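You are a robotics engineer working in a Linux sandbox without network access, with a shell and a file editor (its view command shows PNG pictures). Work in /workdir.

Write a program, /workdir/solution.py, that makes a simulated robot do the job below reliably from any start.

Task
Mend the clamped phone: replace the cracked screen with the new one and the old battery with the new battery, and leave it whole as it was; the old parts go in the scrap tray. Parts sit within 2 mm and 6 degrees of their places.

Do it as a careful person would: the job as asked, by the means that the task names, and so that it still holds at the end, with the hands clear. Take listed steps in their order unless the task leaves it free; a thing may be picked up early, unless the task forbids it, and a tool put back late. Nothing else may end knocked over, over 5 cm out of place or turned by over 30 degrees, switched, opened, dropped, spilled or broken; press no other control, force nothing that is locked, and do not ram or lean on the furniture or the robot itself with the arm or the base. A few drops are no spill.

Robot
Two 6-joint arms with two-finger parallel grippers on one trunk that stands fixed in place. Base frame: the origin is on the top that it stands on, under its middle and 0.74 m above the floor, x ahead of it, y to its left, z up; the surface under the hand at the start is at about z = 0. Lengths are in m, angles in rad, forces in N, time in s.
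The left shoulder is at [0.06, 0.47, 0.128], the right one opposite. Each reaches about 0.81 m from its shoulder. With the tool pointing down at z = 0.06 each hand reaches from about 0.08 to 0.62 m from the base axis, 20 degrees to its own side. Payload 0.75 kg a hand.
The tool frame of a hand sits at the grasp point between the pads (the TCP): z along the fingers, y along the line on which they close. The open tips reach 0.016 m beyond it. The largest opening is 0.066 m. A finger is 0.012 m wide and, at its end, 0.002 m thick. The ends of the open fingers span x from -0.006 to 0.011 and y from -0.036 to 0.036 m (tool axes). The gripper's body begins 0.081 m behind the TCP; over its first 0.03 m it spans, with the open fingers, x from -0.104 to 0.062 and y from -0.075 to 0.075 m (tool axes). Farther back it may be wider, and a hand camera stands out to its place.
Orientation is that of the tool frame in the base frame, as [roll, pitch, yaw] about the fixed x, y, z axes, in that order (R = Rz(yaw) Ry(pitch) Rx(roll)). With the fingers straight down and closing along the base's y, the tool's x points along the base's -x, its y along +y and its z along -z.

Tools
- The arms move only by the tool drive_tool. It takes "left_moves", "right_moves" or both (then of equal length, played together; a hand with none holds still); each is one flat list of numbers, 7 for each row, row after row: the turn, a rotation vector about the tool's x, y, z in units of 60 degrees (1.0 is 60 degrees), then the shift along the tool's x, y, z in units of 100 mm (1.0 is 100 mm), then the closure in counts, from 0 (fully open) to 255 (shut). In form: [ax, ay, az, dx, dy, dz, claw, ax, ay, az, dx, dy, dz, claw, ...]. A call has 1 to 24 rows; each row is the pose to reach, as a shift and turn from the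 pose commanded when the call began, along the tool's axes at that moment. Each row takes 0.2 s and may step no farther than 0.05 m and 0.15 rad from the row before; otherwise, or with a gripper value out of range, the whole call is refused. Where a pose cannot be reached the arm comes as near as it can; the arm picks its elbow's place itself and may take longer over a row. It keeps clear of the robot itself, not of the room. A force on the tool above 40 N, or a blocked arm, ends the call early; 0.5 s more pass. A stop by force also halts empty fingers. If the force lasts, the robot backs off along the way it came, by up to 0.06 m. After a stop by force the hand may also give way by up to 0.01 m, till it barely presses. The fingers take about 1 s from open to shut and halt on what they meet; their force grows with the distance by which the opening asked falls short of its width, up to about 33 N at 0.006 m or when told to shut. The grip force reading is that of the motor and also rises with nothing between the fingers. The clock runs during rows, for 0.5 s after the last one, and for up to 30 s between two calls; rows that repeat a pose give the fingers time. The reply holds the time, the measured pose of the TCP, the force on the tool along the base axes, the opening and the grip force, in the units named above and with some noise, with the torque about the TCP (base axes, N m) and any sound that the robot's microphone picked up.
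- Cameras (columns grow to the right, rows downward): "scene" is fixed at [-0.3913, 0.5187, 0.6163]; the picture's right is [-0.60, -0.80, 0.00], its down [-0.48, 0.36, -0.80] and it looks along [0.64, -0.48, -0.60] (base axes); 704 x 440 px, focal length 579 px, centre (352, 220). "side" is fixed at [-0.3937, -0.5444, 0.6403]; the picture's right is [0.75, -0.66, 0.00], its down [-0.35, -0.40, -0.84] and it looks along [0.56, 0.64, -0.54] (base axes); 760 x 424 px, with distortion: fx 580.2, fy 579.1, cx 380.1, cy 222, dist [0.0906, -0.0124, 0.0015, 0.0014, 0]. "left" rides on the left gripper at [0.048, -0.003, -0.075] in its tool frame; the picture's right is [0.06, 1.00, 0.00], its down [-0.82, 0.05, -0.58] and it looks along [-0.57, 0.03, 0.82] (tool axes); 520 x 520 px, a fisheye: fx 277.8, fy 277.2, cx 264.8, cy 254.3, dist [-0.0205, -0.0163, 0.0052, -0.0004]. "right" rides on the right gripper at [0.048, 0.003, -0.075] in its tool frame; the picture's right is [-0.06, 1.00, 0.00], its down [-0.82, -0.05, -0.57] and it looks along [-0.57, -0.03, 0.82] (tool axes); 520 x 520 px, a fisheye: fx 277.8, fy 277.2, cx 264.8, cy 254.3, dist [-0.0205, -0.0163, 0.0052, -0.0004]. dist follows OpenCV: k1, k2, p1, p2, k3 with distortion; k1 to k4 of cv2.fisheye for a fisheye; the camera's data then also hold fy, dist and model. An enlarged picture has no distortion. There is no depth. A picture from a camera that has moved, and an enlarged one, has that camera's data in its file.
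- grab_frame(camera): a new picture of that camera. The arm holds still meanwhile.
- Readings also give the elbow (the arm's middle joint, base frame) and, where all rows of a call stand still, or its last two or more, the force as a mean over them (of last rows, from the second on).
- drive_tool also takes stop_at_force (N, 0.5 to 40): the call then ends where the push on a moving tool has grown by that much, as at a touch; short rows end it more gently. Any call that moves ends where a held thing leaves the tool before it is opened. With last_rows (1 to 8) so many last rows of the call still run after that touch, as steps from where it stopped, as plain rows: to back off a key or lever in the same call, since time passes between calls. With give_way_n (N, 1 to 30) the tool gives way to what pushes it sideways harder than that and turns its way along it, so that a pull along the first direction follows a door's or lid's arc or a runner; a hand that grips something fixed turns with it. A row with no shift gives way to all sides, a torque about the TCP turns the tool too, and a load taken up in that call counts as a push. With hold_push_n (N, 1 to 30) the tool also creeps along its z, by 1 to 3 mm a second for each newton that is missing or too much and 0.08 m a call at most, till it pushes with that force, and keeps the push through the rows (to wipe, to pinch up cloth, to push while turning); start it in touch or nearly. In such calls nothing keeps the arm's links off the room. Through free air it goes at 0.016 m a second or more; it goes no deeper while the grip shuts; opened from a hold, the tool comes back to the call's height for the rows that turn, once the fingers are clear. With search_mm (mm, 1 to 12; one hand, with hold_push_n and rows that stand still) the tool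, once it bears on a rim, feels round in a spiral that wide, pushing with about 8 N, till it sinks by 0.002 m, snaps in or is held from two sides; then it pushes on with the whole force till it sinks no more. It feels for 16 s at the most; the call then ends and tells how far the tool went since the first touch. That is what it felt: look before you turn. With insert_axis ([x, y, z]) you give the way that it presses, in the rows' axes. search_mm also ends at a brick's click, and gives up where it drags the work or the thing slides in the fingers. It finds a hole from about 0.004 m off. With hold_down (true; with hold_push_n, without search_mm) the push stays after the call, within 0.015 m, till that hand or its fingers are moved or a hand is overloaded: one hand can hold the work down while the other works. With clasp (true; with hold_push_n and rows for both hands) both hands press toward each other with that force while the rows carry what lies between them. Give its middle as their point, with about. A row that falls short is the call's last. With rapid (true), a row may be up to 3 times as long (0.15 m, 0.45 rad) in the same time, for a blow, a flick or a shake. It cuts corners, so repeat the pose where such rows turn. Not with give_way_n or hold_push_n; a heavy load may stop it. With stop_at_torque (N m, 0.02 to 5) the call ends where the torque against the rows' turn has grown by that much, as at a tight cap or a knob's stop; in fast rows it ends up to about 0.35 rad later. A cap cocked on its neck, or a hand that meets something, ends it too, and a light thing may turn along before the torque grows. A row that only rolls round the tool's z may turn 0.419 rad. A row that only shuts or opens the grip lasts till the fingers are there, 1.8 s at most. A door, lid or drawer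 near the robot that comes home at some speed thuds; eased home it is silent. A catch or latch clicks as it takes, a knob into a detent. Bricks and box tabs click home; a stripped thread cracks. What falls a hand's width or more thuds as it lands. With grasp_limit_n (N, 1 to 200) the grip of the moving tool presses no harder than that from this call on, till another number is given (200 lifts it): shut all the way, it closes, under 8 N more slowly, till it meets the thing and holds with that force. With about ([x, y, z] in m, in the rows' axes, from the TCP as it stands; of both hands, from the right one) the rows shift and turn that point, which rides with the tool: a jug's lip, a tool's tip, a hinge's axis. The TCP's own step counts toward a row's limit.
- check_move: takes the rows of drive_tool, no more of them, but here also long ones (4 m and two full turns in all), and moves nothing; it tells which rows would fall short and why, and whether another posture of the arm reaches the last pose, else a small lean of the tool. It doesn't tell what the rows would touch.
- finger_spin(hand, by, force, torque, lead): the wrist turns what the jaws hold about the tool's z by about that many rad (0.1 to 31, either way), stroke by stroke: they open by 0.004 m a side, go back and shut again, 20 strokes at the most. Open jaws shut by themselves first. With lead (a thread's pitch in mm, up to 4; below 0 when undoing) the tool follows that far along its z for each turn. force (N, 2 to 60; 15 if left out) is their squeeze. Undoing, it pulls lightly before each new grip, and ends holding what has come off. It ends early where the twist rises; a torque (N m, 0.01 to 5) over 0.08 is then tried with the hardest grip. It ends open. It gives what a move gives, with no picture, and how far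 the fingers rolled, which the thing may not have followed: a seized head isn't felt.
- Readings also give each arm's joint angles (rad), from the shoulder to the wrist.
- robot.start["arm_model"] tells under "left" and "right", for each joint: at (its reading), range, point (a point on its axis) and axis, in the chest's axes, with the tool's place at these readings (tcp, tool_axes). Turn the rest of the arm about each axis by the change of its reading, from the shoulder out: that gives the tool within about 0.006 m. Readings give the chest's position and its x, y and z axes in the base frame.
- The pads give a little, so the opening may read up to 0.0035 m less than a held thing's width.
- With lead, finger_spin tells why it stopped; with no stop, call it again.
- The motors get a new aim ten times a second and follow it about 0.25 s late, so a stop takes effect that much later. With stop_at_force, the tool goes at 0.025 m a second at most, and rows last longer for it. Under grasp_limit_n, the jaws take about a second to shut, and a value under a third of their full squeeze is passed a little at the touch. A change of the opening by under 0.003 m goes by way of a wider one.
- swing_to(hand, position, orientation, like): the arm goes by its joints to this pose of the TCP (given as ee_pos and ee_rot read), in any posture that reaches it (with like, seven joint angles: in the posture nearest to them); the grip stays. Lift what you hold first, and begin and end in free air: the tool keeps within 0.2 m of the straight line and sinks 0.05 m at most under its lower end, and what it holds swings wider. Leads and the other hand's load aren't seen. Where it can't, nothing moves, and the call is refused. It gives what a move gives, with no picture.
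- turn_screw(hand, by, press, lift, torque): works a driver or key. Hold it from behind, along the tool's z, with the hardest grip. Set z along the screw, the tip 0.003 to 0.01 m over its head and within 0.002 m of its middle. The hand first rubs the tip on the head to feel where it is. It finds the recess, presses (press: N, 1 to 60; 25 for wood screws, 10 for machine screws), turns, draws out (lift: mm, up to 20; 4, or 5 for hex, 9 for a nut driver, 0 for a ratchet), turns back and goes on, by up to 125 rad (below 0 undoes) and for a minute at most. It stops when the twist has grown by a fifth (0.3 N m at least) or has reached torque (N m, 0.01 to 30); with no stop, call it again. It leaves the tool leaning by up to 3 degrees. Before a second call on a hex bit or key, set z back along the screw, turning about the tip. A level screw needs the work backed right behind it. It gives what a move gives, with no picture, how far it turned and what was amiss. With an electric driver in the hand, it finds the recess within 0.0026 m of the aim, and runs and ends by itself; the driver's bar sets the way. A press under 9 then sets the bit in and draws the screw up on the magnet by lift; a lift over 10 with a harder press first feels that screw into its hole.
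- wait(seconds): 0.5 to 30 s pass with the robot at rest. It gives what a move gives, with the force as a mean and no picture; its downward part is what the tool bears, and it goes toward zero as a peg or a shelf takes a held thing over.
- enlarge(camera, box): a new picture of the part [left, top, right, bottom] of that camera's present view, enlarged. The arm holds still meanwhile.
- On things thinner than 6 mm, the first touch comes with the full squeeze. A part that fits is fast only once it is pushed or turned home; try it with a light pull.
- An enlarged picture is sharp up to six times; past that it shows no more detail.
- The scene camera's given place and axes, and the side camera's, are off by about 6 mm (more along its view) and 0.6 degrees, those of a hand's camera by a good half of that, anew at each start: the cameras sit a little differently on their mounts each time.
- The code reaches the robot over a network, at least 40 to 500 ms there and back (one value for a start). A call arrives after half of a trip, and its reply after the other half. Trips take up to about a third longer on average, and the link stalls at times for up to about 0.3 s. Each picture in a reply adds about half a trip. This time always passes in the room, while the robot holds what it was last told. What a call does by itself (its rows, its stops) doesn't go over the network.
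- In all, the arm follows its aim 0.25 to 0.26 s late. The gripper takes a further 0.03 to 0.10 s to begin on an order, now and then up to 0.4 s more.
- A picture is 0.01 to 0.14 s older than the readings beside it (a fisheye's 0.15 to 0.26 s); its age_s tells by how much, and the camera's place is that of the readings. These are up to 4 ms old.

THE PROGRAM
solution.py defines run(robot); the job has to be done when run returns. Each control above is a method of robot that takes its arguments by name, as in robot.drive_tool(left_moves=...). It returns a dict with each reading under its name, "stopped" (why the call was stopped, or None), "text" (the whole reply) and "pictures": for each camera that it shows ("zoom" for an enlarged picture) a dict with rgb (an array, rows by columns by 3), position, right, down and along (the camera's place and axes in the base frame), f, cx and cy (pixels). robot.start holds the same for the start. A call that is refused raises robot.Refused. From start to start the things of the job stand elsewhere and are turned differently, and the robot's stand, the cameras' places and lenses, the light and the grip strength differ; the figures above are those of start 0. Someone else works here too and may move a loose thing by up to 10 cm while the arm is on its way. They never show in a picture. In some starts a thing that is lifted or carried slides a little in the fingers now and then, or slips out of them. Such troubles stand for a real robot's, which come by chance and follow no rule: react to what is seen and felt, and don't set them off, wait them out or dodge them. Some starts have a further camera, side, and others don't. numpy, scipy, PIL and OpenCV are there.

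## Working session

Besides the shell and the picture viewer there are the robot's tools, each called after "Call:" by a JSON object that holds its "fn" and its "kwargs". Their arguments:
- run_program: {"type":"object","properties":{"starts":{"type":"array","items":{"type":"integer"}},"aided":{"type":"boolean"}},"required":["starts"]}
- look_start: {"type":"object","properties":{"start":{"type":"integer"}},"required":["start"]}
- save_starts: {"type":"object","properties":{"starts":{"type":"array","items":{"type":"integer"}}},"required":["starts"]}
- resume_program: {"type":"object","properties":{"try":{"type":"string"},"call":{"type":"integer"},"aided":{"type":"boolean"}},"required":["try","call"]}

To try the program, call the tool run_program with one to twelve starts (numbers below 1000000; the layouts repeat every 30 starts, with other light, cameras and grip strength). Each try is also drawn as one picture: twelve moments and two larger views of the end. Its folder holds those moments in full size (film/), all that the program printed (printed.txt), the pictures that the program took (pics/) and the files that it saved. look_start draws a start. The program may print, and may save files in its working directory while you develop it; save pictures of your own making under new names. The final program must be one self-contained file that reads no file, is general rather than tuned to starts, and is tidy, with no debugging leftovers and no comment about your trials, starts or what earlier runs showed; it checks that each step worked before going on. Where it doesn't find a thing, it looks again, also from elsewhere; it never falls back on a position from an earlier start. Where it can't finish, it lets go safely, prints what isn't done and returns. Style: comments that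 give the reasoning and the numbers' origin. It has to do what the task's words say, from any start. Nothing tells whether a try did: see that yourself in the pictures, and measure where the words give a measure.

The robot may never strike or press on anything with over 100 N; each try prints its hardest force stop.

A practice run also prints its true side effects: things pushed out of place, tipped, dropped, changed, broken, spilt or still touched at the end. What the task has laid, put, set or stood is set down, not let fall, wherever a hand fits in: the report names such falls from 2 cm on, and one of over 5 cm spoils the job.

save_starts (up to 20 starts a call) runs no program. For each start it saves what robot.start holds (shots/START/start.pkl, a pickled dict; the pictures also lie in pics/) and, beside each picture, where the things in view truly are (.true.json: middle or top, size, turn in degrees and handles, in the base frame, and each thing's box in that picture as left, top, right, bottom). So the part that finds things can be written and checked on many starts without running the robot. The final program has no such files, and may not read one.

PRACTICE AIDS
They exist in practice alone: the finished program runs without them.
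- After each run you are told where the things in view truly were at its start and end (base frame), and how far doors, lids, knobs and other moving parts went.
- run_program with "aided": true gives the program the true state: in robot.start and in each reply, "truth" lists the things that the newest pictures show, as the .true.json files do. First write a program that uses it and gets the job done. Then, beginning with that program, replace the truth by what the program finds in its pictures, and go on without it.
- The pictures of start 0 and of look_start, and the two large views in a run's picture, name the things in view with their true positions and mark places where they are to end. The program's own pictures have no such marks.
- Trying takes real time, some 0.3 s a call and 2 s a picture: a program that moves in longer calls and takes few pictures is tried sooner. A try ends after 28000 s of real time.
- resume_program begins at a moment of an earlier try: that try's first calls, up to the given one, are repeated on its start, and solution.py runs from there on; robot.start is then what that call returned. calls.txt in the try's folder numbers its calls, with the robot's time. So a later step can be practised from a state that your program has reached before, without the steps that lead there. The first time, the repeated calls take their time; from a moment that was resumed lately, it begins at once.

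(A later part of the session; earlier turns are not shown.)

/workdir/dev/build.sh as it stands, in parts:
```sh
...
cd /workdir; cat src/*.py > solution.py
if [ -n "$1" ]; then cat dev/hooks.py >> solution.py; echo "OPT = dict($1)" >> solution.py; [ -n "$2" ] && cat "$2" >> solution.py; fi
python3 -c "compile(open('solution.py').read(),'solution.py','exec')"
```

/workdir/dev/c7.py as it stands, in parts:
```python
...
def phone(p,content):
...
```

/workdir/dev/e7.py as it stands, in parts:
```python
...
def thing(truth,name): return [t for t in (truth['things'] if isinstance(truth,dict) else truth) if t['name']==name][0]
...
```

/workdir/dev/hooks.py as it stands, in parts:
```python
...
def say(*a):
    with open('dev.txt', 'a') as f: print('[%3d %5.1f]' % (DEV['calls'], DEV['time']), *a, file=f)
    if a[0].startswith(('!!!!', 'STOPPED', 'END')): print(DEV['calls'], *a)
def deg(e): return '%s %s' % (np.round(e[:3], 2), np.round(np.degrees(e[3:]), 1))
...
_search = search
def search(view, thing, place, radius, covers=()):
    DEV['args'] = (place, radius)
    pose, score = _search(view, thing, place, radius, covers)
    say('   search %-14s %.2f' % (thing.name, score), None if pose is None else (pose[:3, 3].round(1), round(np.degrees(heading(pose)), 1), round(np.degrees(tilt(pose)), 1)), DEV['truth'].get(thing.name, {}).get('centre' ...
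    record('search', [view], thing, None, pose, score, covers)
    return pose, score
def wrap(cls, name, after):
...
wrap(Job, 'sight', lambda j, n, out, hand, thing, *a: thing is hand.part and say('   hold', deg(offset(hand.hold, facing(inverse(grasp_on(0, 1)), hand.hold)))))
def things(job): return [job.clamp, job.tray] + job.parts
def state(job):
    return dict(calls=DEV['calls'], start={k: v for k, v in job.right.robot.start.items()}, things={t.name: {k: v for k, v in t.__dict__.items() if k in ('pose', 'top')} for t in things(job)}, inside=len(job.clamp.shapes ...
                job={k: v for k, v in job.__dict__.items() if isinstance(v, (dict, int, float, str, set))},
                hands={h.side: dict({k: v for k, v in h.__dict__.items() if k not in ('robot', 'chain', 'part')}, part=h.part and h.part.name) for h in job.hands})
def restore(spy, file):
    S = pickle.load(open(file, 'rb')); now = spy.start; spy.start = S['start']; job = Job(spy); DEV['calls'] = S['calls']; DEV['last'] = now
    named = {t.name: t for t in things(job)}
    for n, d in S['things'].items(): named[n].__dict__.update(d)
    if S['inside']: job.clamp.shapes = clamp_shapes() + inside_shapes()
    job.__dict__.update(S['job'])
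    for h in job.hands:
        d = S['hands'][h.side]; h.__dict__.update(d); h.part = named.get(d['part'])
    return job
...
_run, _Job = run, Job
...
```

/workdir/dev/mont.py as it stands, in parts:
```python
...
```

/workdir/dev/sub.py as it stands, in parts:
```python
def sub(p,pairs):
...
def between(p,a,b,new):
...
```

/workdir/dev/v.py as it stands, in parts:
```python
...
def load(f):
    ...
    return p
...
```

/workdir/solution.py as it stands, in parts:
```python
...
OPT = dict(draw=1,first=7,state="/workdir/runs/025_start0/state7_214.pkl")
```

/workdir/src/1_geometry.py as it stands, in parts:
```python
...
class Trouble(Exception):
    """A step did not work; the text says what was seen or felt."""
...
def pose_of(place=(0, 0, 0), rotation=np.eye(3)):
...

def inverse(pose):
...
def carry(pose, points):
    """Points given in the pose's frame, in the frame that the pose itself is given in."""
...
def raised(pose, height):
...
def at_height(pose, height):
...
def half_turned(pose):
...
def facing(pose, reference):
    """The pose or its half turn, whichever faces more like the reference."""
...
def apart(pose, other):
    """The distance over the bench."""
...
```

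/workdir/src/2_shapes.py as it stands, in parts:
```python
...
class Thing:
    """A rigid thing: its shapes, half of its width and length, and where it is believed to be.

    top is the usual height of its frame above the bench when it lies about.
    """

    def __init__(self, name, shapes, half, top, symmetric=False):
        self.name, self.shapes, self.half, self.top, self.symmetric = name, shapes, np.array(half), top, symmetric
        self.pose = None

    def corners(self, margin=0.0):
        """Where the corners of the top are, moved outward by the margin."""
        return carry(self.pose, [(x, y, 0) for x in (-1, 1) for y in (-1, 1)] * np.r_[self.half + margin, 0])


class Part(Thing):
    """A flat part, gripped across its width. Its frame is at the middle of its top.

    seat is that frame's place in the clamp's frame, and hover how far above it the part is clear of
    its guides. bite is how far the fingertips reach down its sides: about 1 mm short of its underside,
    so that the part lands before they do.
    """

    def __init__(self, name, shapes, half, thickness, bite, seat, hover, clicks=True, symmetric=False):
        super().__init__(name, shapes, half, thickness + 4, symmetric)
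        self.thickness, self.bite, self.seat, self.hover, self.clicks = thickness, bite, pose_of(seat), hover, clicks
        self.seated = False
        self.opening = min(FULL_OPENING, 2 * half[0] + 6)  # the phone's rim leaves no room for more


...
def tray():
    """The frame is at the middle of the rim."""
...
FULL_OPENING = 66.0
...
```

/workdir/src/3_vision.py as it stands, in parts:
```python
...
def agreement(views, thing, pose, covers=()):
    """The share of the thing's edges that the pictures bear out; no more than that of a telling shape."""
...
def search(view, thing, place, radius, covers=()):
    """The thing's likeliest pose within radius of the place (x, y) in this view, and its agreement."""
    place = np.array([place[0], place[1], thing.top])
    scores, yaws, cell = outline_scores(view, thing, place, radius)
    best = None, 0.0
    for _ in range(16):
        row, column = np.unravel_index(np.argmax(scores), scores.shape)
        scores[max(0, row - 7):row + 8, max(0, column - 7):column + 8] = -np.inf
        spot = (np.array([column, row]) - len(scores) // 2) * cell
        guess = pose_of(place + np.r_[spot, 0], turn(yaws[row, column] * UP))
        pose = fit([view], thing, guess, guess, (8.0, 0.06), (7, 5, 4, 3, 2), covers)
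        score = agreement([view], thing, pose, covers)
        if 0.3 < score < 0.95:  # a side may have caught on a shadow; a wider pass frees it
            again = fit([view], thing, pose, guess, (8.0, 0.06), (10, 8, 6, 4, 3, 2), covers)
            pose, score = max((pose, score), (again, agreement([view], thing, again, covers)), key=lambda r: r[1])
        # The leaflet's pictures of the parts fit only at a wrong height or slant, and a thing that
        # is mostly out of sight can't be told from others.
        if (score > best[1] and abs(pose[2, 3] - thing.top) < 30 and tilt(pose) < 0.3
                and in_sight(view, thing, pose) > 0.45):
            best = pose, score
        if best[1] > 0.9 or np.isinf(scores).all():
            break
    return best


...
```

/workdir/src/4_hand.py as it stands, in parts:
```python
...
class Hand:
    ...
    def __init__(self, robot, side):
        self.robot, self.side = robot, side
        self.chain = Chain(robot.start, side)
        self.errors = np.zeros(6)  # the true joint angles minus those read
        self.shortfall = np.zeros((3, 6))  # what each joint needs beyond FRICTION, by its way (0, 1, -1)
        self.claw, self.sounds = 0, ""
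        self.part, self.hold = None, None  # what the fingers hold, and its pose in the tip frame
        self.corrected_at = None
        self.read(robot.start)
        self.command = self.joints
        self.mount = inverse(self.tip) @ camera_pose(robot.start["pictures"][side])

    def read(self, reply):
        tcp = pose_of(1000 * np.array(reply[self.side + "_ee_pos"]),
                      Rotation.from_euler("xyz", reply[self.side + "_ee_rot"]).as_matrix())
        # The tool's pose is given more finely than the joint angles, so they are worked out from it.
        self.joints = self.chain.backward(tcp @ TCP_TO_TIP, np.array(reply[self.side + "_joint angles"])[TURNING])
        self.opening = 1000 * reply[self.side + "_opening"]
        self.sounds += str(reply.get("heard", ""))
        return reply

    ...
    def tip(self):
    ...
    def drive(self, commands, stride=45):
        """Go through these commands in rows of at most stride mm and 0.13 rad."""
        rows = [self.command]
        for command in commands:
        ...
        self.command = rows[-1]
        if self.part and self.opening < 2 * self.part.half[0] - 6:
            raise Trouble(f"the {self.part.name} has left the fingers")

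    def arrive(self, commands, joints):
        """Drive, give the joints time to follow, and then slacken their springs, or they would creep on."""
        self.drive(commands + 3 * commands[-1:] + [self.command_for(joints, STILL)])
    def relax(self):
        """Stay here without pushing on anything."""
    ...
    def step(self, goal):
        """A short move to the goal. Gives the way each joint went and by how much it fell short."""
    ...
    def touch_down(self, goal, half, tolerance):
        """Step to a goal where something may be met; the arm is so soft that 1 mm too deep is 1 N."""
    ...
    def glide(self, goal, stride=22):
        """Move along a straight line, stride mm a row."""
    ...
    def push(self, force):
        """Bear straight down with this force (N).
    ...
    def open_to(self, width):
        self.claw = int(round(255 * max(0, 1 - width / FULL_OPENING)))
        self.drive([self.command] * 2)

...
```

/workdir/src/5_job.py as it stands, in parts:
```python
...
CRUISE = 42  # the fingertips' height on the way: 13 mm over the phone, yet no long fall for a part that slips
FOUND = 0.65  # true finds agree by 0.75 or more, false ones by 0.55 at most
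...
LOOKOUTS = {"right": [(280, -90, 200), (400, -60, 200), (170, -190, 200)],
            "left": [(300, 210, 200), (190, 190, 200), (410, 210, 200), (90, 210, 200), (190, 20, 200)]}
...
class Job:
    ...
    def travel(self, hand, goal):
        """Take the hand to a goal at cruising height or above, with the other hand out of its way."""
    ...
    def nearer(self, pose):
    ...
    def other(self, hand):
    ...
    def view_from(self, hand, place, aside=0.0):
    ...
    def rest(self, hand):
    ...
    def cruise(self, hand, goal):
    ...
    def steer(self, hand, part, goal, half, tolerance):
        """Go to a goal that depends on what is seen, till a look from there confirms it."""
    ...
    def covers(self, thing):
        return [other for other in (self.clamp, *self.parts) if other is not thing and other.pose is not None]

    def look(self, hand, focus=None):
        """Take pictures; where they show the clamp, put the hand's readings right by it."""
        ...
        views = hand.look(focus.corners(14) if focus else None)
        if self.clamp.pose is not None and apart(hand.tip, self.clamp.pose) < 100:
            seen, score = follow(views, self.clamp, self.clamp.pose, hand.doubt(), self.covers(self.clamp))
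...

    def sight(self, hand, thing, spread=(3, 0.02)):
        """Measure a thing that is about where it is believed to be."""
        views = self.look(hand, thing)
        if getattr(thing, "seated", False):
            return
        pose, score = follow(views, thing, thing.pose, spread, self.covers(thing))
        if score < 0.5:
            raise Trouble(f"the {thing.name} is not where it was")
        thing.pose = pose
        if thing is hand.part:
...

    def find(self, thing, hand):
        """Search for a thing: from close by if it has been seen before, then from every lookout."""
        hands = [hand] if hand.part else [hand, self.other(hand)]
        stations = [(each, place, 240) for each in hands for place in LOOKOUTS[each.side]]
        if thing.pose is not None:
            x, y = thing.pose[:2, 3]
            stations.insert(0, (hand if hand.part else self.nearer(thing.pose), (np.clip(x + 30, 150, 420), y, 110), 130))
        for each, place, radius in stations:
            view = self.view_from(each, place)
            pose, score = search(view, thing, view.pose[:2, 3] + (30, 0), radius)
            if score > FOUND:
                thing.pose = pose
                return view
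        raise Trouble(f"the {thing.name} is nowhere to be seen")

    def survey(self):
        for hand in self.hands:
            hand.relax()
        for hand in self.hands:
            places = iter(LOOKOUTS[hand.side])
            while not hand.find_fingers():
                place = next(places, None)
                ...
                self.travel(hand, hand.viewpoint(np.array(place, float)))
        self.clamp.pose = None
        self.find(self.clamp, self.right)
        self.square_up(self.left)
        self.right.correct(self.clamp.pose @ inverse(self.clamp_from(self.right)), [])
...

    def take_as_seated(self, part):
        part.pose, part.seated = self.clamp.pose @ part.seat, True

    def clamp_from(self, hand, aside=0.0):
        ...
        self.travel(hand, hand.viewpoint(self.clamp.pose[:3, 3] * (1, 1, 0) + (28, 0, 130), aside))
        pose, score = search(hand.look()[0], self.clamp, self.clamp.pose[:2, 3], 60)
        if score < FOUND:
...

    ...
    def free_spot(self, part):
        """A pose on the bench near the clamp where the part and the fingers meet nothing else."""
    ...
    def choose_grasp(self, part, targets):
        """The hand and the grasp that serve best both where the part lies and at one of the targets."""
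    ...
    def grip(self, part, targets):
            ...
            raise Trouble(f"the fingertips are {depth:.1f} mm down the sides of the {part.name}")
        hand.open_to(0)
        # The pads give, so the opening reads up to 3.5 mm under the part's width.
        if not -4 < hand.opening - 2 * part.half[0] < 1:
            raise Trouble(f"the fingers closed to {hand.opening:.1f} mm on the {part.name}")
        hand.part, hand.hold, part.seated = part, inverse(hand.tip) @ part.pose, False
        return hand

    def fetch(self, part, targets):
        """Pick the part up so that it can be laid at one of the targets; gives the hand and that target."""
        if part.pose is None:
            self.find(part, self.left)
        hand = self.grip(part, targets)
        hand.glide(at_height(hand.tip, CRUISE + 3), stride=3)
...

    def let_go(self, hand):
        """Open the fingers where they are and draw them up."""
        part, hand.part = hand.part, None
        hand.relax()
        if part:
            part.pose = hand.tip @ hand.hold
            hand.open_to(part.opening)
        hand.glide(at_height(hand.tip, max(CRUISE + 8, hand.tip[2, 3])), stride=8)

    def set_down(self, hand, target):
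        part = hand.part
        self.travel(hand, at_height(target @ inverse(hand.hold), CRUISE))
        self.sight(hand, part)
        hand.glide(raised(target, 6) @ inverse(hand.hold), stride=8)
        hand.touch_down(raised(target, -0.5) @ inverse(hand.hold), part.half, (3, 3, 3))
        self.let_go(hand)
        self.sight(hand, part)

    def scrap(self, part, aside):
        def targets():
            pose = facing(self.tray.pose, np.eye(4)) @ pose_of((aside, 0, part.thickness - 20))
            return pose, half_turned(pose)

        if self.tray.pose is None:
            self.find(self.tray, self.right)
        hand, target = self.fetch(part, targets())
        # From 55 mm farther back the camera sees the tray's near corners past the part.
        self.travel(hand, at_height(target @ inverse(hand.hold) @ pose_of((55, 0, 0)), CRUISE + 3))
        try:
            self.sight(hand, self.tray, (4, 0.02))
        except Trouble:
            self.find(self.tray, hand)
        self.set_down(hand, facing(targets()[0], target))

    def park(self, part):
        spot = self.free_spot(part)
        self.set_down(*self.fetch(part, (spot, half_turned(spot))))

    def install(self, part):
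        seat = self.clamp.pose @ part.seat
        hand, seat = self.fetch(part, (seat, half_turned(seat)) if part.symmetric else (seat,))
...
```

```bash
cd /workdir && ls runs | tail -8; ls runs/026* | head -30; cat runs/026*/dev.txt | tail -40; cat dev/calls.py dev/log.sh dev/v.py dev/sub.py
```

```text
021_start4
022_start0
022_start4
023_start4
024_start4
025_start0
025_start4
026_start0
calls.txt
dev.txt
film
film.png
log.pkl
o0218_bracket.jpg
o0221_bracket.jpg
o0227_bracket.jpg
o0232_bracket.jpg
o0237_bracket.jpg
o0241_bracket.jpg
o0244_bracket.jpg
o0244_clamp.jpg
o0247_bracket.jpg
o0247_clamp.jpg
o0250_bracket.jpg
o0250_clamp.jpg
o0255_bracket.jpg
o0255_clamp.jpg
o0258_bracket.jpg
o0258_clamp.jpg
o0268_bracket.jpg
o0268_clamp.jpg
pics
printed.txt
solution.py
state7_214.pkl
state99_268.pkl
[250 364.9]    follow clamp          0.89 moved [-0.11 -0.03 -0.11] [-0.1 -0.1 -0.1] 
[250 364.9]    follow bracket        0.99 moved [-0.01 -0.05 -0.08] [ 0.  -0.2  0.1] in clamp [-0.21 34.03 30.7 ] [ 0.  -0.2  0. ]
[250 364.9]    hold [0.01 1.08 2.63] [0.1 0.  0.2]
[253 370.6]   settle left 3 [ 0.25 -0.49  0.1 ] [ 0.1  0.1 -0. ]
[255 370.6]    follow clamp          1.00 moved [0.   0.07 0.07] [ 0. -0.  0.] 
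[255 370.6]    follow bracket        1.00 moved [ 0.08 -0.01 -0.03] [-0.1 -0.2  0.1] in clamp [-0.39 35.18 28.47] [-0.1 -0.1  0.1]
[255 370.6]    hold [0.09 1.06 2.59] [-0.  -0.2  0.3]
[258 372.9]    follow clamp          1.00 moved [-0.09  0.2   0.23] [ 0. -0. -0.] 
[258 372.9]    follow bracket        1.00 moved [-0.1  -0.    0.08] [-0.  -0.2  0.1] in clamp [ 0.52 34.45 28.08] [-0.3 -0.3 -0.2]
[258 372.9]    hold [-0.01  1.06  2.68] [-0.  -0.3  0.4]
[259 375.2] HEARD snap
[259 375.2]   push 4 tip [-0.02 33.81 24.32] [127 [0.0, 0.8, 8.1] 29.1
[260 376.6]   push 8 tip [-0.12 33.82 24.12] [127 [0.9, -0.4, 12.6] 29.1
[261 378.1]   push 12 tip [-0.02 33.79 23.91] [127 [1.2, -1.3, 15.1] 29.1
[262 379.5]   push 17 tip [ 0.2  33.99 23.22] [127 [-1.0, 2.2, 18.2] 29.1
[263 381.0]   push 22 tip [ 0.2  33.99 23.22] [127 [0.2, -1.4, 25.6] 29.1
[265 383.1] HEARD pop
[265 383.1]   open left 35.6 -> 36.4 0.1
[266 385.4]   glide left [245.  48.  50.] j6 -0.45 [ 0.13 -0.5   0.28] [-0.  -0.2  0.1]
[268 385.4]    follow clamp          0.97 moved [-0.   -0.19  0.06] [-0.1 -0.  -0. ] 
[268 385.4]    follow bracket        1.00 moved [-0.19 -0.06  0.86] [0. 0. 0.] in clamp [ 0.09 35.01 26.74] [-0.4 -0.1 -0.1]
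[268 385.4] !!!! TROUBLE the bracket did not click
[268 385.4] CRASH Traceback (most recent call last):
  File "solution.py", line 1288, in run
    try: (OPT.get('main') or _run)(spy)
         ~~~~~~~~~~~~~~~~~~~~~~~~~^^^^^
  File "solution.py", line 1185, in run
    step()
    ~~~~^^
  File "solution.py", line 1276, in go
    try: step()
         ~~~~^^
  File "solution.py", line 860, in <lambda>
    ("put back the bracket", lambda: self.install(self.bracket)),
                                     ~~~~~~~~~~~~^^^^^^^^^^^^^^
  File "solution.py", line 1170, in install
    raise Trouble(f"the {part.name} did not click")
<run_path>.Trouble: the bracket did not click

[268 385.4] END cpu 5
import sys,glob,pickle,numpy as np
np.set_printoptions(precision=1,suppress=True,linewidth=200)
L=pickle.load(open(glob.glob('/workdir/runs/'+sys.argv[1]+'*/log.pkl')[0],'rb'))['log']
side=sys.argv[4] if len(sys.argv)>4 else 'right'
for c,name,kw,r in L:
    if int(sys.argv[2])<=c<=int(sys.argv[3]) and side+'_ee_pos' in r:
        print(c,name,'t',r['time_s'],1000*np.array(r[side+'_ee_pos']),np.degrees(r[side+'_ee_rot']),'F',r[side+'_contact_force'],'T',r[side+'_wrist_torque'],'open',r[side+'_opening'],r[side+'_grasp_force'],r.get('heard',''),r.get('stopped') or '')
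#!/bin/sh
# log.sh RUN [from-call] [to-call]
f=$(ls -d /workdir/runs/$1*/dev.txt | head -1)
grep '^\[' $f | sed 's/np.float64//g; s/array//g; s/  */ /g; s/\[ /[/g; s/ \]/]/g; s/\.\([] ]\)/\1/g' | awk -v a=${2:-0} -v b=${3:-99999} '{c=substr($1,2)+0; if (c>=a && c<=b) print}'
import sys,glob,json,pickle,time; sys.path.insert(0,'/workdir/dev')
from mont import mont
from plot import panel,save
for f in sorted(glob.glob('/workdir/src/*.py')): exec(compile(open(f).read(),f,'exec'))
np.set_printoptions(precision=2,suppress=True,linewidth=170)
def load(f):
    f=f.replace('.png','').replace('.json','')
    p=json.load(open(f+'.json')); p['rgb']=cv2.imread(f+'.png')[:,:,::-1].copy(); p['file']=f
    for k in ('position','right','down','along','dist'):
        if k in p: p[k]=np.array(p[k],float)
    return p
def draw(view,items,scale=1,gamma=0.7):
    im=cv2.resize((255*(view.light[:,:,::-1])**(gamma/2.2)*np.where(view.clear,1,.75)[...,None]).astype(np.uint8),None,fx=scale,fy=scale,interpolation=cv2.INTER_CUBIC)
    for thing,pose,*cov in items:
        e=Edges(view,thing,pose,cov[0] if cov else ()).seek(2)
        for a,m,w in zip(e.pixels,e.misses(pose),e.strength):
            cv2.circle(im,tuple(int(round(v*16)) for v in (a+.5)*scale-.5),14,(0,255,0) if abs(m)<1.2 and w>.2 else (0,0,255),-1,cv2.LINE_AA,4)
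    return im
def truth(s):
    seen={}
    for f in glob.glob('/workdir/shots/%d/pics/*.true.json'%(s%30)):
        for t in json.load(open(f))['things']:
            if 'centre' in t: seen[t['name']+('' if t['name']!='parts board' else str(t['size'][0]))]=t
    return seen
def all_things(inside=True):
    ts=[Thing("clamp",clamp_shapes()+(inside_shapes() if inside else []),(40,98),0,symmetric=True),tray(),screen("cracked screen",False),screen("new screen",True),battery("old battery",DARK),battery("new battery",BLUE),coil(),bracket()]
    return {t.name:t for t in ts}
_index={}
def sights(run):
    run=glob.glob('/workdir/runs/'+run+'*')[0]
    L=pickle.load(open(run+'/log.pkl','rb'))['sights']
    _index[run]=[(f,json.load(open(f))) for f in sorted(glob.glob(run+'/pics/*.json')) if 'true' not in f]
    for s in L: s['run']=run
    return L
def replay(s):
    """views, thing, covers of a recorded sighting"""
    views=[]
    for pose,key,blank in zip(s['poses'],s['keys'],s['blanks']):
        c=[f for f,j in _index[s['run']] if np.allclose(j['position'],key[0],atol=2e-4) and abs(j['f']-key[1])<.2]
        ps=[load(f) for f in c]; p=min(ps,key=lambda p:abs(float(p['rgb'][::16,::16].sum())-key[3]))
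        v=View(p,pose); v.file=p['file']
        if blank: v.blank_fingers(pose@blank[0],blank[1])
        views.append(v)
    T=all_things(s['inside']); covers=[]
    for n,p in s['covers']: T[n].pose=p; covers.append(T[n])
    return views,T[s['name']],covers
def deg(e): return '%s %s' % (np.round(e[:3], 2), np.round(np.degrees(e[3:]), 1))
def sub(p,pairs):
    p='/workdir/'+p; s=open(p).read()
    for a,b in pairs:
        assert s.count(a)==1,(p,a,s.count(a))
        s=s.replace(a,b)
    open(p,'w').write(s)
def between(p,a,b,new):
    p='/workdir/'+p; s=open(p).read()
    i=s.index(a); j=s.index(b,i+1) if b else len(s)
    open(p,'w').write(s[:i]+new+s[j:])
```

```bash
cd /workdir && python3 dev/calls.py 026 253 268 left; sed -n 255,270p runs/026_start0/calls.txt | cut -c1-260; python3 - <<'E'
import pickle
L=pickle.load(open('/workdir/runs/026_start0/log.pkl','rb'))['log']
for c,n,kw,r in L:
    if c in (259,265): print(c,n,kw,r)
E
cat runs/026_start0/printed.txt
```

```text
253 drive_tool t 370.6 [244.8  43.9  43.5] [-179.4   -0.1   88.5] F [-0.9, 3.7, -1.5] T [-0.08, -0.05, 0.04] open 0.0291 32.5  
256 drive_tool t 372.9 [245.7  43.4  43.3] [-179.4    0.1   88.2] F [-1.1, 0.6, 0.8] T [-0.06, -0.05, -0.03] open 0.0291 32.8  
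259 drive_tool t 375.2 [245.2  43.8  42.2] [-179.3    0.    88.2] F [0.0, 0.8, 8.1] T [0.16, 0.02, 0.03] open 0.0291 33.1 snap 
260 drive_tool t 376.6 [245.1  43.8  42. ] [-179.3    0.    88.2] F [0.9, -0.4, 12.6] T [0.17, -0.03, 0.04] open 0.0291 32.6  
261 drive_tool t 378.1 [245.2  43.8  41.8] [-179.3    0.1   88.2] F [1.2, -1.3, 15.1] T [0.16, 0.02, 0.0] open 0.0291 32.8  
262 drive_tool t 379.5 [245.4  44.   41.1] [-179.4    0.1   88.2] F [-1.0, 2.2, 18.2] T [0.06, 0.06, 0.01] open 0.0291 33.4  
263 drive_tool t 381.0 [245.4  44.   41.1] [-179.4    0.1   88.2] F [0.2, -1.4, 25.6] T [0.22, 0.21, -0.02] open 0.0291 32.9  
264 swing_to t 381.9 [245.5  44.   41.1] [-179.3    0.2   88.2] F [0.8, -0.8, 1.0] T [0.08, 0.06, 0.01] open 0.0291 33.2  
265 drive_tool t 383.1 [245.5  43.8  41.2] [-179.3    0.2   88.3] F [-1.5, 1.3, -0.5] T [0.06, -0.03, 0.02] open 0.0364 0.1 pop 
266 drive_tool t 385.4 [244.9  44.1  67.7] [-179.3    0.4   88.2] F [-0.1, -0.2, -1.4] T [0.07, -0.02, 0.05] open 0.0364 0.1  
255 370.9 s enlarge
256 372.9 s drive_tool
257 373.0 s grab_frame
258 373.2 s enlarge
259 375.2 s drive_tool
260 376.6 s drive_tool
261 378.1 s drive_tool
262 379.5 s drive_tool
263 381.0 s drive_tool
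264 381.9 s swing_to
265 383.1 s drive_tool
266 385.4 s drive_tool
267 385.5 s grab_frame
268 385.8 s enlarge
259 drive_tool {'left_moves': [0.0034008592865964653, 0.006914952632039391, 0.0013931818059972462, 0.015331251571675537, -0.005522324617784591, 0.03380637895846512, 255, 0.006816544558476501, 0.013822582993550674, 0.002784995198819995, 0.03089853797200412, -0.011168492996409896, 0.06743204110971782, 255, 0.010247039145464702, 0.02072287399030799, 0.004175393895833967, 0.046700159184086015, -0.016938003788967818, 0.10087477084892228, 255, 0.010247039145464702, 0.02072287399030799, 0.004175393895833967, 0.046700159184086015, -0.016938003788967818, 0.10087477084892228, 255, 0.010247039145464702, 0.02072287399030799, 0.004175393895833967, 0.046700159184086015, -0.016938003788967818, 0.10087477084892228, 255]} {'stopped': None, 'time_s': 375.2, 'left_ee_pos': [0.2452, 0.0438, 0.0422], 'left_ee_rot': [-3.129, 0.0, 1.539], 'left_contact_force': [0.0, 0.8, 8.1], 'left_mean force': [0.02, 0.08, 7.16], 'left_wrist_torque': [0.16, 0.02, 0.03], 'left_opening': 0.0291, 'left_grasp_force': 33.1, 'left_joint angles': [1.155, 0.483, 0.0, 1.513, 0.012, 1.15, -0.452], 'left_elbow': [0.1373, 0.2949, 0.3663], 'right_ee_pos': [0.2758, -0.3455, 0.192], 'right_ee_rot': [-3.129, -0.028, -3.075], 'right_contact_force': [-0.5, -0.1, -0.1], 'right_mean force': [0.2, 0.08, 0.4], 'right_wrist_torque': [0.0, 0.01, -0.01], 'right_opening': 0.0397, 'right_grasp_force': 0.0, 'right_joint angles': [0.522, -0.335, 0.0, 2.037, 0.002, 1.47, 0.454], 'right_elbow': [0.0231, -0.4911, 0.43], "left joints allow a turn about the tool's z of": [2.618, -3.491], 'chest position': [-0.0, 0.0, 0.1281], 'chest axes': [[1.0, 0.0, 0.0001], [0.0, 1.0, 0.0], [-0.0001, 0.0, 1.0]], 'heard': 'snap'}
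265 drive_tool {'left_moves': [0.0, 0.0, 0.0, 0.0, 0.0, 0.0, 117, 0.0, 0.0, 0.0, 0.0, 0.0, 0.0, 117]} {'stopped': None, 'time_s': 383.1, 'left_ee_pos': [0.2455, 0.0438, 0.0412], 'left_ee_rot': [-3.129, 0.003, 1.541], 'left_contact_force': [-1.5, 1.3, -0.5], 'left_mean force': [-0.22, 0.59, -1.02], 'left_wrist_torque': [0.06, -0.03, 0.02], 'left_opening': 0.0364, 'left_grasp_force': 0.1, 'left_joint angles': [1.155, 0.485, 0.0, 1.515, 0.012, 1.145, -0.452], 'left_elbow': [0.1373, 0.2949, 0.3663], 'right_ee_pos': [0.2758, -0.3455, 0.192], 'right_ee_rot': [-3.129, -0.028, -3.077], 'right_contact_force': [0.0, -0.4, -0.8], 'right_mean force': [0.35, 0.14, -0.05], 'right_wrist_torque': [-0.02, 0.02, 0.01], 'right_opening': 0.0397, 'right_grasp_force': 0.1, 'right_joint angles': [0.522, -0.335, 0.0, 2.037, 0.002, 1.47, 0.454], 'right_elbow': [0.0231, -0.4911, 0.43], "left joints allow a turn about the tool's z of": [2.618, -3.491], 'chest position': [-0.0, 0.0, 0.1281], 'chest axes': [[1.0, 0.0, 0.0], [0.0, 1.0, 0.0], [0.0, 0.0, 1.0]], 'heard': 'pop'}
268 !!!! TROUBLE the bracket did not click
CRASH Trouble('the bracket did not click') ['go', '<lambda>', 'install']
268 END cpu 5
```

```bash
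cd /workdir && cp -r src /workdir/dev/src_026 && python3 - <<'E'
exec(open('dev/sub.py').read())
sub('src/2_shapes.py',[
("""    top is the usual height of its frame above the bench when it lies about.
""","""    top is the usual height of its frame above the bench when it lies about. A lost thing has to be
    searched for; its pose, if it has one, only tells where it was last.
"""),
("""        self.pose = None

    def corners""","""        self.pose, self.lost, self.seated = None, True, False

    def corners"""),
("""        self.seated = False
        self.opening""","""        self.opening"""),
("""    its guides. bite is how far the fingertips reach down its sides: about 1 mm short of its underside,
    so that the part lands before they do.
""","""    its guides. bite is how far the fingertips reach down its sides: as far as they can without catching
    what is under it, since a grip of less than 2.5 mm squeezes the part out.
"""),
])
sub('src/4_hand.py',[
("""        self.claw, self.sounds = 0, ""
        self.part, self.hold = None, None  # what the fingers hold, and its pose in the tip frame
""","""        self.claw, self.snapped = 0, False
        # What the fingers hold, its pose in the tip frame, and where the tip was when they took it.
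        self.part, self.hold, self.taken_at = None, None, None
"""),
("""        self.sounds += str(reply.get("heard", ""))
""","""        heard = str(reply.get("heard", ""))  # a catch snaps as it takes and pops as it lets go
        self.snapped = (self.snapped or "snap" in heard or "click" in heard) and "pop" not in heard
"""),
("""        if self.part and self.opening < 2 * self.part.half[0] - 6:
            raise Trouble(f"the {self.part.name} has left the fingers")
""","""        if self.part and self.opening < 2 * self.part.half[0] - 6:
            part, self.part = self.part, None
            part.pose, part.lost = self.tip @ self.hold, True
            raise Trouble(f"the {part.name} has left the fingers")
"""),
])
sub('src/3_vision.py',[
("def search(view, thing, place, radius, covers=()):\n    \"\"\"The thing's likeliest pose within radius of the place (x, y) in this view, and its agreement.\"\"\"\n    place = np.array([place[0], place[1], thing.top])\n",
 "def search(view, thing, place, radius, covers=()):\n    \"\"\"The thing's likeliest pose within radius of the place in this view, and its agreement.\"\"\"\n"),
("abs(pose[2, 3] - thing.top) < 30","abs(pose[2, 3] - place[2]) < 30"),
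])
sub('src/5_job.py',[
("other is not thing and other.pose is not None]","other is not thing and not other.lost]"),
("if self.clamp.pose is not None and apart(hand.tip, self.clamp.pose) < 100:","if not self.clamp.lost and apart(hand.tip, self.clamp.pose) < 100:"),
("""        if getattr(thing, "seated", False):""","""        if thing.seated:"""),
("""        if score < 0.5:
""","""        if score < 0.5:
            thing.lost = True
"""),
("        self.clamp.pose = None\n        self.find(self.clamp, self.right)\n","        self.clamp.lost = True\n        self.find(self.clamp, self.right)\n"),
("part.pose, part.seated = self.clamp.pose @ part.seat, True","part.pose, part.seated, part.lost = self.clamp.pose @ part.seat, True, False"),
("self.clamp, self.clamp.pose[:2, 3], 60)","self.clamp, self.clamp.pose[:3, 3] * (1, 1, 0), 60)"),
("        hand.part, hand.hold, part.seated = part, inverse(hand.tip) @ part.pose, False\n","        hand.part, hand.hold, hand.taken_at = part, inverse(hand.tip) @ part.pose, hand.tip\n"),
("        hand.open_to(0)\n","        part.seated = False\n        hand.open_to(0)\n"),
("""        if part.pose is None:
            self.find(part, self.left)
        hand = self.grip""","""        hand = self.grip"""),
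])
between('src/5_job.py','    def find(self, thing, hand):','    def survey(self):','''    def find(self, thing, hand):
        """Search for a lost thing: from close by if it has been seen before, then from every lookout."""
        if not thing.lost:
            return
        hands = [hand] if hand.part else [hand, self.other(hand)]
        stations = [(each, place, 240) for each in hands for place in LOOKOUTS[each.side]]
        heights = [thing.top]
        if thing.pose is not None:
            x, y = thing.pose[:2, 3]
            stations.insert(0, (hand if hand.part else self.nearer(thing.pose), (np.clip(x + 30, 150, 420), y, 110), 130))
            heights += [28] * isinstance(thing, Part)  # it may have fallen on the phone
        for each, place, radius in stations:
            view = self.view_from(each, place)
            pose, score = max((search(view, thing, np.r_[view.pose[:2, 3] + (30, 0), height], radius)
                               for height in heights), key=lambda result: result[1])
            if score > FOUND:
                thing.pose, thing.lost = pose, False
                return
        raise Trouble(f"the {thing.name} is nowhere to be seen")

''')
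between('src/5_job.py','    def let_go(self, hand):',None,'''    def let_go(self, hand):
        """Open the fingers where they are and draw them up."""
        part, hand.part = hand.part, None
        part.pose = hand.tip @ hand.hold
        hand.relax()
        hand.open_to(part.opening)
        hand.glide(at_height(hand.tip, CRUISE + 8), stride=8)

    def set_down(self, hand, target):
        part = hand.part
        self.travel(hand, at_height(target @ inverse(hand.hold), CRUISE))
        self.sight(hand, part)
        hand.glide(raised(target, 6) @ inverse(hand.hold), stride=8)
        hand.touch_down(raised(target, -0.5) @ inverse(hand.hold), part.half, (3, 3, 3))
        self.let_go(hand)
        self.sight(hand, part)

    def lay_in(self, part):
        """Bring the part to its seat in the phone; gives whether its catch took."""
        seat = self.clamp.pose @ part.seat
        hand, seat = self.fetch(part, (seat, half_turned(seat)) if part.symmetric else (seat,))

        def goal(height):
            return raised(seat, height) @ inverse(hand.hold)

        # From right above, a held screen hides the clamp; so the hand takes its bearings from beside it.
        for aside in (40, 0):
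            self.travel(hand, pose_of((-aside, 0, 0)) @ at_height(goal(0), CRUISE))
            self.sight(hand, part)
        self.steer(hand, part, lambda: goal(part.hover + 3), part.half, (1.5, 1.5, 2.5))
        self.steer(hand, part, lambda: goal(part.hover), part.half, (0.5, 0.5, 1.2))
        hand.snapped = False
        hand.step(goal(0))
        hand.push(3)
        self.let_go(hand)
        self.sight(hand, part)
        return hand.snapped

    def press(self, part):
        """Press the part with the shut fingertips, harder step by step, till its catch takes."""
        hand, grasp = self.choose_grasp(part, [part.pose])
        self.travel(hand, at_height(part.pose @ grasp, CRUISE))
        hand.open_to(0)
        self.look(hand, part)
        hand.snapped = False
        hand.glide(raised(part.pose, 3) @ grasp, stride=8)
        hand.touch_down(part.pose @ grasp, (2, 5), (2, 2, 1))
        for force in (4, 8, 12, 17, 22):
            if not hand.snapped:
                hand.push(force)
        hand.relax()
        hand.glide(at_height(hand.tip, CRUISE + 8), stride=8)
        hand.open_to(part.opening)
        self.sight(hand, part)
        return hand.snapped

    # ------------------------------------------------------------------------------------ steps
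    # Each step begins from whatever an earlier attempt has left, and ends by checking its result.

    def in_tray(self, part):
        """Whether all of the part is inside the tray's rim and below it."""
        corners = carry(inverse(self.tray.pose), part.corners())
        return np.all(abs(corners[:, :2]) < self.tray.half + 3) and corners[:, 2].mean() < 0

    def off_seat(self, part):
        """How far the part's worst corner is from its place in the phone."""
        seat = self.clamp.pose @ part.seat
        corners = carry(inverse(facing(seat, part.pose) if part.symmetric else seat), part.corners())
        return np.linalg.norm(corners - carry(inverse(part.pose), part.corners()), axis=1).max()

    def scrap(self, part, aside):
        def targets():
            pose = facing(self.tray.pose, np.eye(4)) @ pose_of((aside, 0, part.thickness - 20))
            return pose, half_turned(pose)

        self.find(self.tray, self.right)
        self.find(part, self.right)
        if not self.in_tray(part):
            hand, target = self.fetch(part, targets())
            # From 55 mm farther back the camera sees the tray's near corners past the part.
            self.travel(hand, at_height(target @ inverse(hand.hold) @ pose_of((55, 0, 0)), CRUISE + 3))
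            try:
                self.sight(hand, self.tray, (4, 0.02))
            except Trouble:
                self.find(self.tray, hand)
            self.set_down(hand, facing(targets()[0], target))
        if not self.in_tray(part):
            raise Trouble(f"the {part.name} is not inside the tray")

    def park(self, part):
        self.find(part, self.right)
        if part.pose[2, 3] > 15:  # else it is off the phone already
            spot = self.free_spot(part)
            self.set_down(*self.fetch(part, (spot, half_turned(spot))))

    def install(self, part):
        self.find(part, self.left)
        snapped = self.off_seat(part) > 1.5 and self.lay_in(part)
        if self.off_seat(part) > 2.5:
            raise Trouble(f"the {part.name} lies {self.off_seat(part):.1f} mm off its place")
        if part.clicks and not snapped and not self.press(part):
            raise Trouble(f"the {part.name} did not click")
        if self.off_seat(part) > 1.5:
            raise Trouble(f"the {part.name} sits {self.off_seat(part):.1f} mm off its place")
        self.take_as_seated(part)

    def recover(self):
        """After a trouble: put back what is still held, free the fingers and lift them."""
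        for hand in self.hands:
            hand.relax()
            if hand.part:
                part = hand.part
                self.cruise(hand, at_height(hand.taken_at, CRUISE))
                hand.glide(raised(hand.taken_at, 2), stride=8)
                self.let_go(hand)
                part.lost = True
            elif hand.tip[2, 3] < CRUISE - 3:
                hand.open_to(hand.opening + 6)
                hand.glide(at_height(hand.tip, CRUISE + 8), stride=8)
            hand.open_to(FULL_OPENING)


def attempt(robot, job, step):
    """Try a step till it works, eight times at most; gives whether it did."""
    for _ in range(8):
        try:
            step()
            return True
        except (Trouble, robot.Refused) as trouble:
            print(f"Trying again: {trouble}.")
        for _ in range(3):
            try:
                job.recover()
                break
            except (Trouble, robot.Refused) as trouble:
                print(f"While clearing up: {trouble}.")
    return False


def run(robot):
    job = Job(robot)
    steps = job.steps()
    while steps and attempt(robot, job, steps[0][1]):
        steps.pop(0)
    attempt(robot, job, lambda: [job.rest(hand) for hand in job.hands])
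    print("Not done: " + "; ".join(name for name, _ in steps) + "." if steps else "The phone is mended.")
''')
sub('src/4_hand.py',[("self.claw = int(round(255 * max(0, 1 - width / FULL_OPENING)))","self.claw = int(round(255 * max(0, 1 - width / FULL_OPENING)))")])
sub('dev/hooks.py',[("if k in ('pose', 'top')}","if k in ('pose', 'top', 'lost', 'seated')}"),
("    for n, d in S['things'].items(): named[n].__dict__.update(d)\n","    for n, d in S['things'].items(): named[n].lost = d['pose'] is None; named[n].__dict__.update(d)\n"),
("if a[0].startswith(('!!!!', 'STOPPED', 'END'))","if a[0].startswith(('STOPPED', 'END'))"),
("def things(job)","wrap(Job, 'off_seat', lambda j, n, out, part: say('   off_seat %.2f' % out))\ndef things(job)"),
])
E
cat > dev/x2.py <<'E'
def main(robot):
    job = JOB
    job.take_as_seated(job.new_battery)
    print('press ->', job.press(job.bracket), job.off_seat(job.bracket))
    job.take_as_seated(job.bracket)
    _run(robot)
OPT['main'] = main
E
dev/build.sh 'draw=1,first=8,state="/workdir/runs/026_start0/state99_268.pkl"' dev/x2.py; grep -n "ls runs" /dev/null; ls runs/026_start0/../ | tail -2
```

```text
025_start4
026_start0
```

Call:
{"fn": "resume_program", "kwargs": {"try": "026_start0", "call": 268, "aided": true}}

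```text
start 0: the program ran to its end; ended at 641 s after 161 calls; force stops 0; side effects: none; picture: runs/027_start0/film.png
truly, at the start (base frame, m): new battery middle [0.226, 0.227, 0.014], turned -90.0 degrees; new screen middle [0.051, 0.234, 0.006], turned -9.0 degrees; cracked screen middle [0.243, 0.01, 0.027], turned -90.0 degrees; scrap top [0.268, -0.235, 0.004], turned -90.0 degrees; parts board middle [0.383, 0.01, 0.006], turned -90.0 degrees; scrap tray middle [0.268, -0.235, 0.012], turned -90.0 degrees; leaflet middle [0.57, -0.003, 0.133], turned -92.0 degrees; parts board middle [0.184, 0.229, 0.006], turned -90.0 degrees; earpiece middle [0.275, 0.52, 0.007], turned -90.0 degrees; key mat middle [0.211, 0.525, 0.015], turned -90.0 degrees; front shell middle [0.336, 0.565, 0.011], turned -90.0 degrees; parts board middle [0.273, 0.565, 0.006], turned -90.0 degrees; display window middle [0.275, 0.605, 0.013], turned -90.0 degrees
truly, at the end (base frame, m): new battery middle [0.243, 0.005, 0.023], turned -90.0 degrees; connector bracket middle [0.243, 0.045, 0.025], turned -91.0 degrees; coil plate middle [0.243, -0.001, 0.025], turned -90.0 degrees; new screen middle [0.243, 0.01, 0.027], turned -90.0 degrees; cracked screen middle [0.248, -0.234, 0.007], turned -90.0 degrees; old battery middle [0.303, -0.23, 0.006], turned -90.0 degrees; scrap top [0.268, -0.235, 0.004], turned -90.0 degrees; scrap tray middle [0.268, -0.235, 0.012], turned -90.0 degrees; parts board middle [0.184, 0.229, 0.006], turned -90.0 degrees; earpiece middle [0.275, 0.52, 0.007], turned -90.0 degrees; key mat middle [0.211, 0.525, 0.015], turned -90.0 degrees; front shell middle [0.336, 0.565, 0.011], turned -90.0 degrees; parts board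 middle [0.273, 0.565, 0.006], turned -90.0 degrees; display window middle [0.275, 0.605, 0.013], turned -90.0 degrees; small display middle [0.211, 0.61, 0.014], turned -90.0 degrees; parts board middle [0.383, 0.01, 0.006], turned -90.0 degrees
press -> True 0.2631227129251689
361 STOPPED stopped in row 15 (left hand): the held thing left the tool; the commanded pose is now the measured one
Trying again: stopped in row 15 (left hand): the held thing left the tool; the commanded pose is now the measured one.
While clearing up: the new screen has left the fingers.
The phone is mended.
429 END cpu 26
```

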